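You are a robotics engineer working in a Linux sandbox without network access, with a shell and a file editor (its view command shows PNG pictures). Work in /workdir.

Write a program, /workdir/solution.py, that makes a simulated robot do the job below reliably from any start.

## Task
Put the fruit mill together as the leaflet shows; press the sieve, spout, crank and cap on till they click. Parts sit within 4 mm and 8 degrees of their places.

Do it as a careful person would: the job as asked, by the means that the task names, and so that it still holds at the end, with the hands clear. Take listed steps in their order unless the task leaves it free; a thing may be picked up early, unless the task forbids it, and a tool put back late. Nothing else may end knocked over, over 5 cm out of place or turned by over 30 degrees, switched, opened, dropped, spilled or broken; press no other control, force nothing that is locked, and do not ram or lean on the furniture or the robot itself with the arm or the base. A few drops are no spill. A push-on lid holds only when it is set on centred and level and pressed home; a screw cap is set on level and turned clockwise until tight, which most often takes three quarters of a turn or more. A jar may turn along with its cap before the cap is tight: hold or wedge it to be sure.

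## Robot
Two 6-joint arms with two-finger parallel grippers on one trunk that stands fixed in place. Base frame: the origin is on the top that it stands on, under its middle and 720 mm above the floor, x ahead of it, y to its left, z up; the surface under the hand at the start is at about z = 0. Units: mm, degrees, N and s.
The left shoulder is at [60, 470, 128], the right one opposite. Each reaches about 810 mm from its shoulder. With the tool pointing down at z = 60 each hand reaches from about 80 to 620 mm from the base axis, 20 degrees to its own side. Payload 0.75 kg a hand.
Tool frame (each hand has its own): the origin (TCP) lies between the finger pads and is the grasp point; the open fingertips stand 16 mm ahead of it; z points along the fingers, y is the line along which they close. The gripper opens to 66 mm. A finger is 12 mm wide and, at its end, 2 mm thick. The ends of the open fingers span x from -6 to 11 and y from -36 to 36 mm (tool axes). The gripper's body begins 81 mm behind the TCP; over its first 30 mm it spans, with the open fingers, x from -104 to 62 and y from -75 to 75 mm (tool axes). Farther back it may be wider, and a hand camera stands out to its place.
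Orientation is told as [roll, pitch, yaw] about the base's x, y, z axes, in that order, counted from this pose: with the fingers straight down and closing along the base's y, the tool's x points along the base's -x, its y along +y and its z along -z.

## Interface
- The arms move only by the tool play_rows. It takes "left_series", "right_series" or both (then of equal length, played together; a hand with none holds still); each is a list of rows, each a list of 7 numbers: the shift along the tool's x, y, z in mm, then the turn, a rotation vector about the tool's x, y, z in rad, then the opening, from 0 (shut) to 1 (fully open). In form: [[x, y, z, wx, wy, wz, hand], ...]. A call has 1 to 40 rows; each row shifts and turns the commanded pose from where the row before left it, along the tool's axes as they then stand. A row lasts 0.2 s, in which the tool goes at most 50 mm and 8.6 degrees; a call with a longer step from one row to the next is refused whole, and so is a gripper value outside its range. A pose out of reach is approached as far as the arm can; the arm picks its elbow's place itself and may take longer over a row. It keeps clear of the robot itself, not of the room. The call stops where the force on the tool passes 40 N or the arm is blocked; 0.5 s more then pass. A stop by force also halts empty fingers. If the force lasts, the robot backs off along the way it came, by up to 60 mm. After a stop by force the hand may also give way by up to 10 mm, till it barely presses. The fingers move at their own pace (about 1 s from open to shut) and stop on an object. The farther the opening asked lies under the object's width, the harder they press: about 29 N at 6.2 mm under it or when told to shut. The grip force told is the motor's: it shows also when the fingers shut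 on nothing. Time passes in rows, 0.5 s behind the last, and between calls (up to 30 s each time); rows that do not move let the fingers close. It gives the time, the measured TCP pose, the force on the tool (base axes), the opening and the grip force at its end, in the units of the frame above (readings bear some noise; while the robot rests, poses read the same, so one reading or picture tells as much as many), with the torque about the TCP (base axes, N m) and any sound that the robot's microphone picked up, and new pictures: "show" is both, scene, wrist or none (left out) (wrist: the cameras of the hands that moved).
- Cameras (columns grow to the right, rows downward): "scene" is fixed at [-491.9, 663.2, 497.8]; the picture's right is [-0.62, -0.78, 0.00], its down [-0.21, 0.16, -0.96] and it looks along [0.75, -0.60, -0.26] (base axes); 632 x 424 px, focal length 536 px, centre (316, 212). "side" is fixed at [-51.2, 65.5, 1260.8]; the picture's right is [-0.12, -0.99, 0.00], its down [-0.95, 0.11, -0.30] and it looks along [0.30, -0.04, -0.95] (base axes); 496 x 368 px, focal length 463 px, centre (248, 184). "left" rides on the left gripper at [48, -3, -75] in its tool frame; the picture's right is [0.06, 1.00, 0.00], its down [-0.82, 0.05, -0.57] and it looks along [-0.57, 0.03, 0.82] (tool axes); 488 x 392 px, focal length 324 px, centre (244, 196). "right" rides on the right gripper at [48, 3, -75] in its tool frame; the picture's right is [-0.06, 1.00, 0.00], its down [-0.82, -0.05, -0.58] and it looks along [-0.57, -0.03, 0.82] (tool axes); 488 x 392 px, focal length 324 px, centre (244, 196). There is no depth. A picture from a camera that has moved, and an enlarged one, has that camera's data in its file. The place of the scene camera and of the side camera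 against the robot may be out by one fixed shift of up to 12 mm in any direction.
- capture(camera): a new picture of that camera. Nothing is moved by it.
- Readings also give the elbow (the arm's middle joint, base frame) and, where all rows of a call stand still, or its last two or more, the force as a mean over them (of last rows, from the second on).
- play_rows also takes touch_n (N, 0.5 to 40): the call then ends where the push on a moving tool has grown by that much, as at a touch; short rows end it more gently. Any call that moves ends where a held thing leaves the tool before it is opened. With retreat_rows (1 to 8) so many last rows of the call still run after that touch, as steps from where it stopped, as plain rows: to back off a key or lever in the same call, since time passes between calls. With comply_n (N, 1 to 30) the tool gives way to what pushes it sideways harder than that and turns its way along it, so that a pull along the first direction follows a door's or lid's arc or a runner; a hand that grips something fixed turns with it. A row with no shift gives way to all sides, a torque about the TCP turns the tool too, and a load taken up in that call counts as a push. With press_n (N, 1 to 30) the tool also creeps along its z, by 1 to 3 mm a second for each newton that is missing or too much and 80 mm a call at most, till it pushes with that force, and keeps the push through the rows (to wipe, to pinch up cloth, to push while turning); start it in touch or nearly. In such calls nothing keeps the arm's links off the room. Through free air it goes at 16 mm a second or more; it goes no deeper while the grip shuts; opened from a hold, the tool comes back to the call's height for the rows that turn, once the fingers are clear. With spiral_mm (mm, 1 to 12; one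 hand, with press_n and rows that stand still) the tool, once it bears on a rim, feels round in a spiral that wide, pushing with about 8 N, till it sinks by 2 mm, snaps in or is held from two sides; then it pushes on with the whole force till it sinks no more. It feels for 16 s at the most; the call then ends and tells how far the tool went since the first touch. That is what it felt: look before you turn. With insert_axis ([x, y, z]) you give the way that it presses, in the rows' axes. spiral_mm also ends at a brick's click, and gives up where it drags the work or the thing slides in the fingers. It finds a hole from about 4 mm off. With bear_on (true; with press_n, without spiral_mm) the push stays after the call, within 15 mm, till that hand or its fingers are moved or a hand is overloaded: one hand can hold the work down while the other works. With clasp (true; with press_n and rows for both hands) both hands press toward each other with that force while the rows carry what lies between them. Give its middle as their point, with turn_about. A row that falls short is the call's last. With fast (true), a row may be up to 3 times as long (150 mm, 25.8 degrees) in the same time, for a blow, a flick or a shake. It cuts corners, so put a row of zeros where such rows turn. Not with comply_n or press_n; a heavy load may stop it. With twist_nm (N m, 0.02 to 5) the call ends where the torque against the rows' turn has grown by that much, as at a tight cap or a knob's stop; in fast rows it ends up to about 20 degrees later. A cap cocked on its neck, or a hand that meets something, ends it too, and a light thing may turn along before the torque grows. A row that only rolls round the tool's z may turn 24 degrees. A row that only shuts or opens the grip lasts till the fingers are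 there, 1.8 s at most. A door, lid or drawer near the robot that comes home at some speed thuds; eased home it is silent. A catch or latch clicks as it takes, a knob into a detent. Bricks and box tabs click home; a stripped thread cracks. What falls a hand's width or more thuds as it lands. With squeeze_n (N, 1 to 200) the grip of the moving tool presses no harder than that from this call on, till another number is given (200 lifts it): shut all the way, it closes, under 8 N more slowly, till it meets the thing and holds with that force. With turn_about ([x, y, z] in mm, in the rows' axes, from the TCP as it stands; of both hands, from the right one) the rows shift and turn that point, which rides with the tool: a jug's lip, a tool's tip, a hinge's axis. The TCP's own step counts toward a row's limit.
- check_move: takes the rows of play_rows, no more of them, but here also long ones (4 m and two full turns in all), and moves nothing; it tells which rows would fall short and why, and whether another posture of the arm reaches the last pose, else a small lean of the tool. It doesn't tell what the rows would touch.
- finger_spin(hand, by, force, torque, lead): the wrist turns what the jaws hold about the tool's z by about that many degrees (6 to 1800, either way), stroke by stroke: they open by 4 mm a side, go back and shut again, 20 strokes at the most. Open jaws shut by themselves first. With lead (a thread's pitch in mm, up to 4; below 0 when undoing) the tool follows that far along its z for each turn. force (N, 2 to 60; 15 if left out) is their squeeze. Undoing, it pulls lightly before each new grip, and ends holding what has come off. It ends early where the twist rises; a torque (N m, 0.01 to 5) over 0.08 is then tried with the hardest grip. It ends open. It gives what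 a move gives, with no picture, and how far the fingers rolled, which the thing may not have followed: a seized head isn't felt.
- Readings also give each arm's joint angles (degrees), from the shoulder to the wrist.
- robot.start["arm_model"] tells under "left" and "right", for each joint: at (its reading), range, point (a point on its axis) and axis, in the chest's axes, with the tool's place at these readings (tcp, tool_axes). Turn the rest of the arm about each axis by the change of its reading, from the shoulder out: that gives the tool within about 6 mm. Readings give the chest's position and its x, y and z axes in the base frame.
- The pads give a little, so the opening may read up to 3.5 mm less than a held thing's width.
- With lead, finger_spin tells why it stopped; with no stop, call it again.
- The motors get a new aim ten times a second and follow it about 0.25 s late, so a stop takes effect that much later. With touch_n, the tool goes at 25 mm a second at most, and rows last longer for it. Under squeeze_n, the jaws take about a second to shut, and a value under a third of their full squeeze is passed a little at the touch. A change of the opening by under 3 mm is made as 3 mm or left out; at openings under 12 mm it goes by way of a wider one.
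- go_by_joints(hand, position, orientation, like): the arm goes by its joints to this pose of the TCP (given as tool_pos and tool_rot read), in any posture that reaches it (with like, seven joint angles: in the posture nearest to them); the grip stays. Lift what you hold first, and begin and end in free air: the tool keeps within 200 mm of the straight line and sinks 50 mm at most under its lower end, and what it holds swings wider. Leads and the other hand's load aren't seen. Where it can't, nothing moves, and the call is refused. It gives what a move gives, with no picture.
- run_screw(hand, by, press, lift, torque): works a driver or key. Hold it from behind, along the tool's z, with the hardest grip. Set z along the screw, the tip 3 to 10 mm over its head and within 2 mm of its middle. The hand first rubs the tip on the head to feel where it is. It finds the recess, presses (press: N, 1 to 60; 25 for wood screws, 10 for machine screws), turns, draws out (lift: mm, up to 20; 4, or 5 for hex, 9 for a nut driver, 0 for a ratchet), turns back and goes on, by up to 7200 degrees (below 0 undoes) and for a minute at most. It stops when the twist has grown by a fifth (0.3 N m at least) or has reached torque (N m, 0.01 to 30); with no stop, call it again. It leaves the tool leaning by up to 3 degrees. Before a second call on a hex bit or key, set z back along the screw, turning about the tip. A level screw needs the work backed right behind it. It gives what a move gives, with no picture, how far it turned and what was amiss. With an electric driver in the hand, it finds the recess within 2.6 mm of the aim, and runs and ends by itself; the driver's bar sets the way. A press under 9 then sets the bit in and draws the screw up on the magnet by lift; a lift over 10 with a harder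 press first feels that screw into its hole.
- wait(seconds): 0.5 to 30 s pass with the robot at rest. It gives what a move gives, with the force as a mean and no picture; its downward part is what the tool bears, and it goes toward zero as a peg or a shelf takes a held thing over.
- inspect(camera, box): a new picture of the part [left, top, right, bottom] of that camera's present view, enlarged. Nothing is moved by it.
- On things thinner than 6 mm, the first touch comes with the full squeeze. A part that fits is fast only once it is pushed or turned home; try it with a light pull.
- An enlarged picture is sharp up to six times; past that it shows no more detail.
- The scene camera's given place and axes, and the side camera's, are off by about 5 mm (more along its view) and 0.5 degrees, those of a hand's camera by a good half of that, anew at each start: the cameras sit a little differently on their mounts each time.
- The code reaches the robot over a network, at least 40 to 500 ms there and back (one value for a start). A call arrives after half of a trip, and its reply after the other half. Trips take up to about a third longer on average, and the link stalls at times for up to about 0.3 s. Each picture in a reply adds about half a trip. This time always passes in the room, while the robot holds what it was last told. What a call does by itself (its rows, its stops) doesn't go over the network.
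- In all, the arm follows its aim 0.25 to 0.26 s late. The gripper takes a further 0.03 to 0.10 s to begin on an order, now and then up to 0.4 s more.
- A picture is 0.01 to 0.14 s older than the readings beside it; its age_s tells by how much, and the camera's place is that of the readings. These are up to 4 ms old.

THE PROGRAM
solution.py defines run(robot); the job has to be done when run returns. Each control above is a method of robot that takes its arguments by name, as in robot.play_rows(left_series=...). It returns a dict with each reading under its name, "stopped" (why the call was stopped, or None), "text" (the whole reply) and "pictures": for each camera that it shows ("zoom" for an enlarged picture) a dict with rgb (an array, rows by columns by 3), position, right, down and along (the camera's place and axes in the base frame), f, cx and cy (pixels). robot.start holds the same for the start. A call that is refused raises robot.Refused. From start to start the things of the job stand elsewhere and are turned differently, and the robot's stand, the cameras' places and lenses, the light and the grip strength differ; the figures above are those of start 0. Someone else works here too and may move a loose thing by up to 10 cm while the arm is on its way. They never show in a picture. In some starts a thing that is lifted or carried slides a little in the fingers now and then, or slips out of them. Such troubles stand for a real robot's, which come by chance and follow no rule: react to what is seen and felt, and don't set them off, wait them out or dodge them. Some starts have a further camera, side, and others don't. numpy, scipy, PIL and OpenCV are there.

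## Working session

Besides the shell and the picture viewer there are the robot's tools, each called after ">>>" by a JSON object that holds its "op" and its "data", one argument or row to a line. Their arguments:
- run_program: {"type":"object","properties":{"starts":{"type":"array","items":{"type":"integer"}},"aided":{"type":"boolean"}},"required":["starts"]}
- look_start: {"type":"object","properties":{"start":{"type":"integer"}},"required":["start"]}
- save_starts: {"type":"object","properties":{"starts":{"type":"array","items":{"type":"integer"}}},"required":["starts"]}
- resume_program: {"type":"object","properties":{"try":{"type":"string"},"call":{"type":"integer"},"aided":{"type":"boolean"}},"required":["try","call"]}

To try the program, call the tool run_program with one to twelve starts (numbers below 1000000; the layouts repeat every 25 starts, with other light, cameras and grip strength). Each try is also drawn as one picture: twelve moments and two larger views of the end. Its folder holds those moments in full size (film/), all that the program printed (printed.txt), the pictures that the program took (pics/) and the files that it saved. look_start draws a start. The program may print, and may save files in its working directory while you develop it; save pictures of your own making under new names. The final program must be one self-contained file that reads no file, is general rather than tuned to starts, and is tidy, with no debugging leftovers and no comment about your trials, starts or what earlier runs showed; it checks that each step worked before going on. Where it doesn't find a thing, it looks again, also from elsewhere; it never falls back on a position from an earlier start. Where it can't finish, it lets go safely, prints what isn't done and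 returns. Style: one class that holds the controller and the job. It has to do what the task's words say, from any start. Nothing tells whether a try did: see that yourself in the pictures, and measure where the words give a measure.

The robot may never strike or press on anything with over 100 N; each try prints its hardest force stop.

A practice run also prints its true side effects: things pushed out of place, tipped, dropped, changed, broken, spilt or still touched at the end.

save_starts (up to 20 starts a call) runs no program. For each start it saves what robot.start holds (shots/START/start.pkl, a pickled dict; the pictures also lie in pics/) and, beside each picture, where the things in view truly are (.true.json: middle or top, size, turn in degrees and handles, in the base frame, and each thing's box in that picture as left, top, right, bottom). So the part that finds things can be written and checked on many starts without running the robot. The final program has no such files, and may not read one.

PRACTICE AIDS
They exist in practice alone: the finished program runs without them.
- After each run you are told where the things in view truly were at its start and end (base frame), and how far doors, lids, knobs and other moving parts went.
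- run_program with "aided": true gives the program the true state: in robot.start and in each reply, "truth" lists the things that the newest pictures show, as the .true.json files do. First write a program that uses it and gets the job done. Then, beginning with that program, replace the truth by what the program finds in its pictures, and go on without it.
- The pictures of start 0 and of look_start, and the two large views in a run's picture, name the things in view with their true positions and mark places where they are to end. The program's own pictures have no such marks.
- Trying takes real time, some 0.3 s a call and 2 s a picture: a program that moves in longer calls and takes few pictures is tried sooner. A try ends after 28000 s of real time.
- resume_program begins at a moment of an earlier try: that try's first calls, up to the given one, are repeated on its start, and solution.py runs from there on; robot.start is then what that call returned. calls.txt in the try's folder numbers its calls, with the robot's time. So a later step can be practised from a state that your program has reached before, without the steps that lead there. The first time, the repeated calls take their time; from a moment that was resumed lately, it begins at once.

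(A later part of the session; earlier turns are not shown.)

View /workdir/pics/m.png

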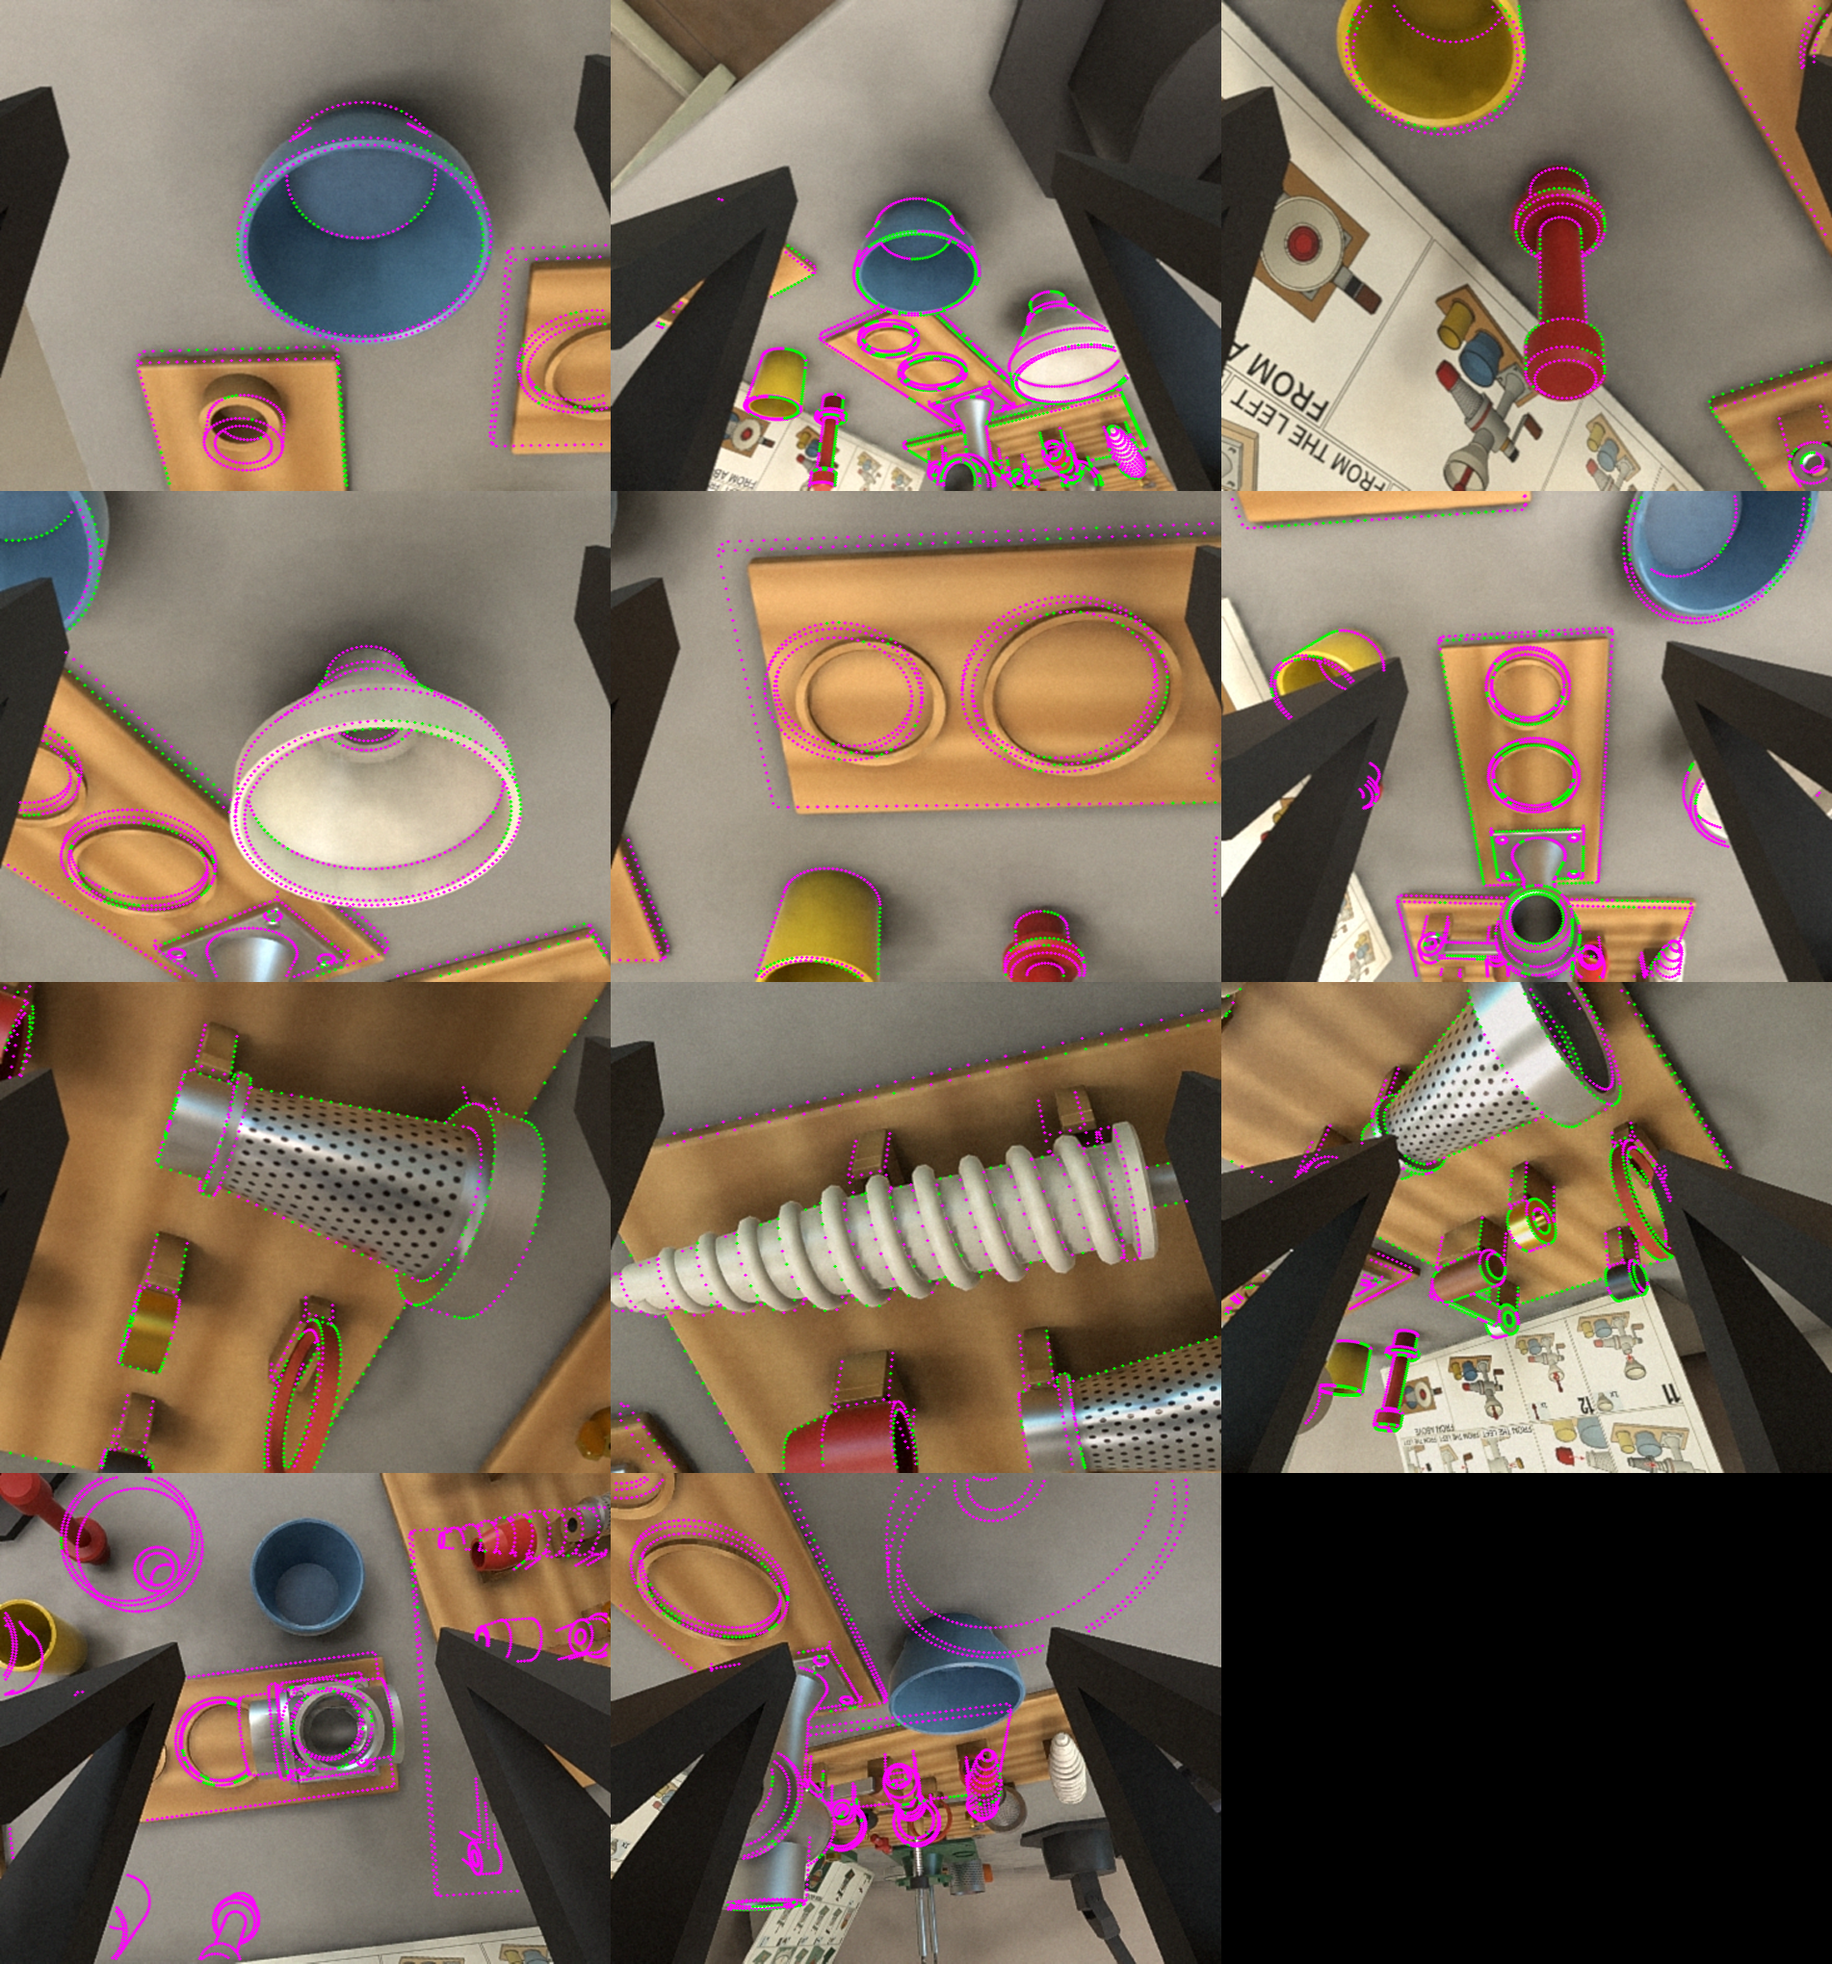

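```bash
cd /workdir && ls && ls src runs && wc -l src/*.py *.py && cat src/a_geom.py
```

```text
all_cal.pkl
calib.py
dev.py
exp_base.py
geo_all.py
geo_loose.py
geo_mill.py
geo_rack.py
mill_cal.pkl
mont.py
pics
rack_cal.pkl
rack_cams.pkl
runs
shots
solution.py
src
start0
t1.py
t2.py
t3.py
t4.py
t5.py
t6.py
t7.py
tab.py
tri.py
runs:
003_start2
004_start13
004_start16
004_start3
005_start2
006_start2
007_start4
007_start6

src:
a_geom.py
b_vision.py
  237 src/a_geom.py
  212 src/b_vision.py
   68 calib.py
   48 dev.py
   31 exp_base.py
   19 geo_all.py
   13 geo_loose.py
   15 geo_mill.py
   33 geo_rack.py
   14 mont.py
   74 solution.py
   12 t1.py
   16 t2.py
   25 t3.py
   13 t4.py
   25 t5.py
   26 t6.py
   23 t7.py
   18 tab.py
   25 tri.py
  947 total
import time
from types import SimpleNamespace as Bag

import cv2
import numpy as np
from scipy.spatial import ConvexHull
from scipy.spatial.transform import Rotation

# ---------------------------------------------------------------- rigid motions
EX, EY, EZ = np.eye(3)


def vec(*values):
    return np.array(values, float)


def unit(v):
    v = np.asarray(v, float)
    return v / np.maximum(np.linalg.norm(v, axis=-1, keepdims=True), 1e-12)


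def norm(v):
    return float(np.linalg.norm(v))


def rotation(rotvec):
    return cv2.Rodrigues(np.asarray(rotvec, float))[0]


def rotvec(R):
    return Rotation.from_matrix(R).as_rotvec()


def about(axis, degrees):
    return rotation(unit(axis) * np.radians(degrees))


def angle(a, b):
    return float(np.degrees(np.arctan2(norm(np.cross(a, b)), np.dot(a, b))))


def swing(a, b):
    """The least rotation that takes direction a to direction b."""
    axis = np.cross(a, b)
    return about(axis if norm(axis) > 1e-9 else np.cross(a, EX + 0.3 * EY), angle(a, b))


def pose(p=(0, 0, 0), R=None):
    T = np.eye(4)
    T[:3, 3] = p
    if R is not None:
        T[:3, :3] = R
    return T


def inverse(T):
    return pose(-T[:3, :3].T @ T[:3, 3], T[:3, :3].T)


def apply(T, points):
    return np.asarray(points, float) @ T[:3, :3].T + T[:3, 3]


def nudge(step, pivot):
    """The motion that turns by step[3:] (rad) about pivot and shifts by step[:3]."""
    R = rotation(step[3:])
    return pose(pivot + step[:3] - R @ pivot, R)


def nudge_between(A, B, pivot):
    """The step for which nudge(step, pivot) @ A is B."""
    D = B @ inverse(A)
    return np.r_[apply(D, pivot) - pivot, rotvec(D[:3, :3])]


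def cross(a, b):
    a, b = np.broadcast_arrays(a, b)
    return np.stack([a[..., 1] * b[..., 2] - a[..., 2] * b[..., 1], a[..., 2] * b[..., 0] - a[..., 0] * b[..., 2],
                     a[..., 0] * b[..., 1] - a[..., 1] * b[..., 0]], -1)


def dots(a, b):
    return np.einsum('...i,...i', a, b)


# ---------------------------------------------------------------- solids and the edges that they show
def lathe(profile, at=None, weight=1.0):
    """A solid of revolution round z. Profile: (r, z[, edge weight]), anticlockwise in the r-z plane."""
    at = np.eye(4) if at is None else at
    rz = np.array([p[:2] for p in profile], float)
    closed = np.allclose(rz[0], rz[-1])
    run = unit(np.diff(rz, axis=0))
    normal = np.c_[run[:, 1], -run[:, 0]]
    rims = []
    for i in range(0 if closed else 1, len(rz) - 1):
        w = weight * (profile[i][2] if len(profile[i]) > 2 else 1.0)
        r, z = rz[i]
        if w <= 0 or r <= 0:
            continue
        count = 4 * int(4.3 + r * 0.61)
        a = (np.arange(count) + 0.37 * i) * 2 * np.pi / count
        out = np.c_[np.cos(a), np.sin(a), 0 * a]
        n1, n2 = (out * n[0] + EZ * n[1] for n in (normal[i - 1], normal[i]))
        convex = run[i - 1, 0] * run[i, 1] - run[i - 1, 1] * run[i, 0] > 0
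        rims.append(np.c_[out * r + EZ * z, cross(EZ, out), n1, n2, np.tile([convex, 0, w], (count, 1))])
    walls = []
    for i in range(len(run)):
        length = norm(rz[i + 1] - rz[i])
        if normal[i, 0] > 0.3 and length > 2.4:
            count = int(length / 2.63) + 1
            for t in (np.arange(count) + 0.5) / count:
                walls.append(np.r_[rz[i] + t * (rz[i + 1] - rz[i]), normal[i], weight])
    middle = (rz[:, 1].min() + rz[:, 1].max()) / 2
    return Bag(kind='lathe', at=at, back=inverse(at), rz=rz, rims=np.vstack(rims) if rims else np.zeros((0, 15)),
               walls=np.array(walls).reshape(-1, 5), centre=apply(at, EZ * middle),
               radius=np.hypot(rz[:, 0], rz[:, 1] - middle).max())


def hull(points, weight=1.0, fillet=0.0, spacing=4.1, at=None):
    """A convex solid; its edges may be rounded."""
    at = np.eye(4) if at is None else at
    points = np.asarray(points, float)
    h = ConvexHull(points)
    rims = {}
    for f, (simplex, others) in enumerate(zip(h.simplices, h.neighbors)):
        for k, g in enumerate(others):
            i, j = sorted(np.delete(simplex, k))
            n1, n2 = sorted((h.equations[f, :3], h.equations[g, :3]), key=lambda n: tuple(n.round(3)))
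            if n1 @ n2 < 0.94 and weight > 0:
                count = int(norm(points[j] - points[i]) / spacing) + 1
                t = (np.arange(count)[:, None] + 0.5) / count
                core = points[i] + t * (points[j] - points[i]) - fillet * (n1 + n2) / (1 + n1 @ n2)
                rest = np.r_[unit(points[j] - points[i]), n1, n2, 1, fillet, weight]
                rims[i, j] = np.c_[core, np.tile(rest, (count, 1))]
    planes = np.unique(h.equations.round(6), axis=0)
    planes[:, 3] += 0.5 * fillet
    centre = (points.min(0) + points.max(0)) / 2
    return Bag(kind='hull', at=at, back=inverse(at), planes=planes, points=points,
               rims=np.vstack([rims[k] for k in sorted(rims)]) if rims else np.zeros((0, 15)),
               centre=apply(at, centre), radius=np.linalg.norm(points - centre, axis=1).max())


def block(xs, ys, zs, **options):
    return hull([(x, y, z) for x in xs for y in ys for z in zs], **options)


def cord(points, radius, weight=1.0):
    """A round bead laid along a curve."""
    points = np.asarray(points, float)
    centre = points.mean(0)
    return Bag(kind='cord', at=np.eye(4), back=np.eye(4), points=points, run=unit(np.gradient(points, axis=0)),
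               r=np.broadcast_to(radius, len(points)), weight=weight, rims=np.zeros((0, 15)), centre=centre,
               radius=np.linalg.norm(points - centre, axis=1).max() + np.max(radius))


def outline(solid, eye):
    """Points, tangents, weights (0 where turned away) and outward normals (0 on creases) of edges seen from eye."""
    eye = apply(solid.back, eye)
    e = solid.rims
    P, T, n1, n2 = e[:, :3], e[:, 3:6], e[:, 6:9], e[:, 9:12]
    sight = unit(eye - P)
    f1, f2 = dots(n1, sight) > 0, dots(n2, sight) > 0
    limb = (f1 != f2) & (e[:, 12] > 0)
    side = unit(cross(T, sight))
    side *= np.sign(dots(side, n1 + n2))[:, None]
    P = P + e[:, 13:14] * np.where(limb[:, None], side, unit(n1 + n2))
    found = [(P, T, e[:, 14] * ((f1 & f2) | limb), side * limb[:, None])]
    if solid.kind == 'lathe' and len(solid.walls):
        r, z, nr, nz, w = solid.walls.T
        c = (r - nz * (eye[2] - z) / nr) / max(np.hypot(eye[0], eye[1]), 1e-6)
        for sign in (1, -1):
            a = np.arctan2(eye[1], eye[0]) + sign * np.arccos(np.clip(c, -1, 1))
            co, si = np.cos(a), np.sin(a)
            found.append((np.c_[r * co, r * si, z], np.c_[-nz * co, -nz * si, nr], w * (abs(c) < 0.98),
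                          np.c_[nr * co, nr * si, nz]))
    if solid.kind == 'cord':
        sight = unit(eye - solid.points)
        side = unit(cross(solid.run, sight))
        for sign in (1, -1):
            found.append((solid.points + sign * side * solid.r[:, None], solid.run,
                          solid.weight * (abs(dots(sight, solid.run)) < 0.93), sign * side))
    P, T, W, N = (np.concatenate(x) for x in zip(*found))
    R = solid.at[:3, :3].T
    return apply(solid.at, P), T @ R, W, N @ R


def shades(solid, points, eye):
    """Which of the points the solid hides from eye."""
    hidden = np.zeros(len(points), bool)
    way = eye - points
    t = np.clip(dots(solid.centre - points, way) / dots(way, way), 0, 1)
    near = np.flatnonzero(np.linalg.norm(points + t[:, None] * way - solid.centre, axis=1) < solid.radius)
    if not len(near):
        return hidden
    P = apply(solid.back, points[near])
    D = apply(solid.back, eye) - P
    with np.errstate(all='ignore'):
        if solid.kind == 'hull':
            height = P @ solid.planes[:, :3].T + solid.planes[:, 3]
            rate = D @ solid.planes[:, :3].T
            t = -height / rate
            enter = np.where(rate < 0, t, 0).max(1).clip(0)
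            leave = np.where(rate > 0, t, 1).min(1).clip(None, 1)
            hidden[near] = enter < leave
        elif solid.kind == 'cord':
            D = unit(D)
            along = solid.points @ D.T - dots(P, D)
            square = dots(solid.points, solid.points)[:, None] - 2 * solid.points @ P.T + dots(P, P) - along ** 2
            hidden[near] = ((along > 0) & (square < solid.r[:, None] ** 2)).any(0)
        else:
            (r0, z0), (r1, z1) = solid.rz[:-1].T[:, :, None], solid.rz[1:].T[:, :, None]
            flat = abs(z1 - z0) < 1e-6
            slope = np.where(flat, 0, (r1 - r0) / (z1 - z0))
            pp, pd, dd = dots(P[:, :2], P[:, :2]), dots(P[:, :2], D[:, :2]), dots(D[:, :2], D[:, :2])
            r, dr = r0 + slope * (P[:, 2] - z0), slope * D[:, 2]
            a, b = dd - dr * dr, pd - r * dr
            root = np.sqrt(b * b - a * (pp - r * r))
            t = (z0 - P[:, 2]) / D[:, 2]
            square = pp + 2 * t * pd + t * t * dd
            hit = flat & (t > 0) & (t < 1) & ((square - r0 * r0) * (square - r1 * r1) < 0)
            for t in ((-b + root) / a, (-b - root) / a):
                z = P[:, 2] + t * D[:, 2]
                hit |= ~flat & (t > 0) & (t < 1) & ((z - z0) * (z - z1) <= 0)
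            hidden[near] = hit.any(0)
    return hidden


def concealed(bodies, points, eye):
    """Which of the points lie behind any of the bodies, given as (solids, pose)."""
    hidden = np.zeros(len(points), bool)
    for solids, T in bodies:
        back = inverse(T)
        P, e = apply(back, points), apply(back, eye)
        for solid in solids:
            rest = np.flatnonzero(~hidden)
            hidden[rest] = shades(solid, P[rest], e)
    return hidden
```

```bash
cd /workdir && cat src/b_vision.py
```

```text
# ---------------------------------------------------------------- pictures, and fitting solids to their edges
OPPONENT = np.array([[0.34, 0.4, 0.26], [0.8, -0.8, 0], [0.4, 0.4, -0.8]], np.float32)


def make_view(picture):
    axes = np.c_[picture['right'], picture['down'], picture['along']].astype(float)
    u, _, vt = np.linalg.svd(axes)
    rgb = np.asarray(picture['rgb'])[..., :3]
    smooth = cv2.GaussianBlur(rgb.astype(np.float32), (0, 0), 0.7)
    mixed = cv2.transform(np.sqrt(smooth + 6) * 20, OPPONENT)
    gx, gy = (cv2.Scharr(mixed, cv2.CV_32F, *d, scale=1 / 32) for d in ((1, 0), (0, 1)))
    noise = float(np.percentile(np.sqrt((gx * gx + gy * gy).sum(2))[::3, ::3], 30))
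    return Bag(rgb=rgb, smooth=smooth, T=pose(picture['position'], u @ vt), f=float(picture['f']),
               centre=vec(picture['cx'], picture['cy']) - 0.5, size=vec(rgb.shape[1], rgb.shape[0]),
               gx=gx, gy=gy, floor=max(1.5, 2.0 * noise), mask=None, maps={})


def project(view, points, T=None):
    c = apply(inverse(view.T if T is None else T), points)
    return view.centre + view.f * c[..., :2] / np.maximum(c[..., 2:], 1e-3), c[..., 2]


def rays(view, pixels):
    xy = (np.asarray(pixels, float) - view.centre) / view.f
    return unit(np.concatenate([xy, np.ones(xy.shape[:-1] + (1,))], -1)) @ view.T[:3, :3].T


def at_height(view, pixels, z):
    d = rays(view, pixels)
    return view.T[:3, 3] + d * ((z - view.T[2, 3]) / np.minimum(d[..., 2:], -1e-6))


def in_picture(view, uv, depth, margin=3):
    ok = (depth > 20) & (uv >= margin).all(-1) & (uv <= view.size - 1 - margin).all(-1)
    if view.mask is not None:
        at = np.where(ok[..., None], uv, 0).round().astype(int)
        ok &= ~view.mask[at[..., 1], at[..., 0]]
    return ok


def all_edges(bodies, eye):
    found = []
    for k, (solids, T) in enumerate(bodies):
        local = apply(inverse(T), eye)
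        P, D, W, N = (np.concatenate(x) for x in zip(*(outline(s, local) for s in solids)))
        found.append((apply(T, P), D @ T[:3, :3].T, W, N @ T[:3, :3].T, np.full(len(W), k)))
    return [np.concatenate(x) for x in zip(*found)]


def visible_edges(view, bodies, others=(), margin=3):
    """The edges of the bodies that the view should show."""
    eye = view.T[:3, 3]
    P, D, W, N, owner = all_edges(bodies, eye)
    uv, depth = project(view, P)
    sight = unit(eye - P)
    keep = np.flatnonzero((W > 0) & in_picture(view, uv, depth, margin) & (abs(dots(sight, D)) < 0.97))
    lifted = P[keep] + 0.12 * N[keep] + 0.6 * sight[keep]
    keep = keep[~concealed(list(bodies) + list(others), lifted, eye)]
    return Bag(P=P[keep], D=D[keep], W=W[keep], N=N[keep], owner=owner[keep], index=keep)


def in_plane(view, P, D):
    """Pixels of edge points, their unit normals in the picture and the pixels moved per mm of shift."""
    R = view.T[:3, :3]
    c, d = (P - view.T[:3, 3]) @ R, D @ R
    z = np.maximum(c[:, 2:], 1.0)
    xy = c[:, :2] / z
    run = unit(d[:, :2] - xy * d[:, 2:])
    n = np.c_[run[:, 1], -run[:, 0]]
    return view.centre + view.f * xy, n, np.c_[n, -dots(n, xy)] @ R.T * (view.f / z)


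def sample(image, points):
    points = points.astype(np.float32)
    return cv2.remap(image, points[..., 0], points[..., 1], cv2.INTER_LINEAR, borderMode=cv2.BORDER_REPLICATE)


def edge_marks(view, uv, n, reach, count=4):
    """Along each normal, the offsets and merits (0 to 1) of the best edges that run the same way."""
    steps = np.arange(-np.ceil(reach) - 1, np.ceil(reach) + 1.01, 0.5)
    line = uv[:, None] + steps[:, None] * n[:, None]
    run = np.c_[-n[:, 1], n[:, 0]][:, None]
    gx, gy = (sum(sample(g, line + k * run) for k in (-1.5, 0, 1.5)) / 3 for g in (view.gx, view.gy))
    nx, ny = n[:, :1, None].astype(np.float32), n[:, 1:, None].astype(np.float32)
    across, along = gx * nx + gy * ny, gy * nx - gx * ny
    across, along = dots(across, across), dots(along, along)
    g = np.sqrt(across)
    a, b, c = g[:, :-2], g[:, 1:-1], g[:, 2:]
    merit = (across / (across + 8 * along + view.floor ** 2) * g / (g + 1.5 * view.floor))[:, 1:-1]
    merit = merit * ((b > a) & (b >= c))
    offset = steps[1:-1] + 0.25 * (a - c) / np.minimum(a - 2 * b + c, -1e-6) * (merit > 0)
    best = np.argsort(-merit, axis=1)[:, :count]
    return np.take_along_axis(offset, best, 1), np.take_along_axis(merit, best, 1)


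def weigh(miss, merit, spread):
    """Each edge point's best mark and the trust in it."""
    score = merit / (1 + (miss / spread) ** 2) ** 2
    pick = score.argmax(1)[:, None]
    return np.take_along_axis(miss, pick, 1)[:, 0], np.take_along_axis(score, pick, 1)[:, 0]


def stiffness(shift, turn, R=None):
    """The information matrix of a pose known to so many mm and degrees along or about the axes R."""
    R = np.eye(3) if R is None else R
    B = np.kron(np.eye(2), R)
    sigma = np.r_[np.broadcast_to(shift, 3), np.radians(np.broadcast_to(turn, 3))]
    return B @ np.diag(sigma ** -2.0) @ B.T


def settle(views, edges, prior, pivot, start=None, reaches=(6, 3, 2)):
    """The motion of the edges (one set per view) that lays them best on the pictures' edges."""
    M = np.eye(4) if start is None else start
    data = np.zeros((6, 6))
    for reach in reaches:
        lines = []
        for view, e in zip(views, edges):
            if len(e.P):
                uv, n, _ = in_plane(view, apply(M, e.P), e.D @ M[:3, :3].T)
                lines.append((view, e, uv, n) + edge_marks(view, uv, n, reach))
        for spread in (0.7 * reach, 0.5 * reach, 0.4 * reach):
            data, pull = np.zeros((6, 6)), np.zeros(6)
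            centre = apply(M, pivot)
            for view, e, uv, n, offset, merit in lines:
                P = apply(M, e.P)
                now, _, gain = in_plane(view, P, e.D @ M[:3, :3].T)
                miss, trust = weigh(offset - dots(now - uv, n)[:, None], merit, spread)
                J = np.c_[gain, cross(P - centre, gain)]
                Jw = J.T * (trust * e.W / (0.6 + spread) ** 2)
                data += Jw @ J
                pull += Jw @ miss
            step = np.linalg.solve(data + prior, pull - prior @ nudge_between(np.eye(4), M, pivot))
            M = nudge(step, centre) @ M
    return M, data


def backing(view, e, M=None, spread=1.0):
    """How well the picture bears out each edge point, from 0 to 1."""
    if not len(e.P):
        return np.zeros(0)
    M = np.eye(4) if M is None else M
    uv, n, _ = in_plane(view, apply(M, e.P), e.D @ M[:3, :3].T)
    return weigh(*edge_marks(view, uv, n, 2 * spread), spread)[1] * in_picture(view, uv, np.full(len(uv), 99), 1)


def edge_maps(view, blur):
    """For 12 directions, how near each pixel is to an edge that faces that way."""
    if blur not in view.maps:
        gx, gy = (cv2.GaussianBlur(g, (0, 0), 0.6) for g in (view.gx, view.gy))
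        xx, yy, xy = dots(gx, gx), dots(gy, gy), dots(gx, gy)
        disc = cv2.getStructuringElement(cv2.MORPH_ELLIPSE, (2 * blur + 1,) * 2)
        maps = []
        for a in np.arange(12) * np.pi / 12:
            c, s = np.float32(np.cos(a)), np.float32(np.sin(a))
            across = np.maximum(c * c * xx + 2 * c * s * xy + s * s * yy, 0)
            merit = across / (across + 8 * np.maximum(xx + yy - across, 0) + np.float32(4 * view.floor ** 2))
            merit = cv2.GaussianBlur(cv2.dilate(cv2.GaussianBlur(merit, (0, 0), 0.8), disc), (0, 0), 0.3 + 0.5 * blur)
            maps.append(merit - 0.7 * cv2.blur(merit, (15 + 8 * blur,) * 2))
        maps = np.array(maps)
        if view.mask is not None:
            maps[:, view.mask] = 0
        maps[:, [0, -1]] = maps[:, :, [0, -1]] = 0
        view.maps[blur] = maps
    return view.maps[blur]


def map_score(view, uv, n, weights, blur):
    """The sum of the edge maps under sets of points (the last but one axis of uv counts the points)."""
    facing = np.round(np.arctan2(n[..., 1], n[..., 0]) * 12 / np.pi).astype(int) % 12
    at = np.clip(uv + 0.5, 0, view.size - 1).astype(int)
    return edge_maps(view, blur)[facing, at[..., 1], at[..., 0]] @ weights


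def thin(e, count):
    keep = np.unique(np.linspace(0, len(e.P) - 1, min(count, len(e.P))).astype(int))
    return Bag(**{k: v[keep] for k, v in vars(e).items()})


def peaks(scores, places, apart, count):
    """The indices of the best scores that lie apart from each other."""
    scores, found = np.array(scores, float), []
    while len(found) < count and np.isfinite(scores.max()):
        found.append(int(scores.argmax()))
        scores[np.linalg.norm(places - places[found[-1]], axis=1) < apart] = -np.inf
    return found


def slide_over(view, e, reach, rolls=(0,), scales=(1,), count=4):
    """Motions of the edges, as the camera sees them, that bring them near the picture's edges."""
    e = thin(e, 260)
    uv, n, _ = in_plane(view, e.P, e.D)
    middle, eye = e.P.mean(0), view.T[:3, 3]
    centre = project(view, middle)[0]
    pace = 2 if reach < 30 else 3
    grid = np.mgrid[-reach:reach + 1:pace, -reach:reach + 1:pace].reshape(2, -1).T.astype(float)
    grid = grid[np.linalg.norm(grid, axis=1) <= reach + 1]
    cases = [(roll, scale) for roll in rolls for scale in scales]
    scores = []
    for roll, scale in cases:
        R = about(EZ, roll)[:2, :2]
        scores.append(map_score(view, (centre + scale * (uv - centre) @ R.T) + grid[:, None], n @ R.T, e.W, pace - 1))
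    scores = np.array(scores)
    motions = []
    for k in peaks(scores.max(0), grid, 2.6 * pace, count):
        roll, scale = cases[scores[:, k].argmax()]
        sight = unit(middle - eye)
        closer = nudge(np.r_[(middle - eye) * (1 / scale - 1), sight * np.radians(roll)], middle)
        R = swing(sight, rays(view, centre + grid[k]))
        motions.append((pose(eye - R @ eye, R), closer))
    return motions
```

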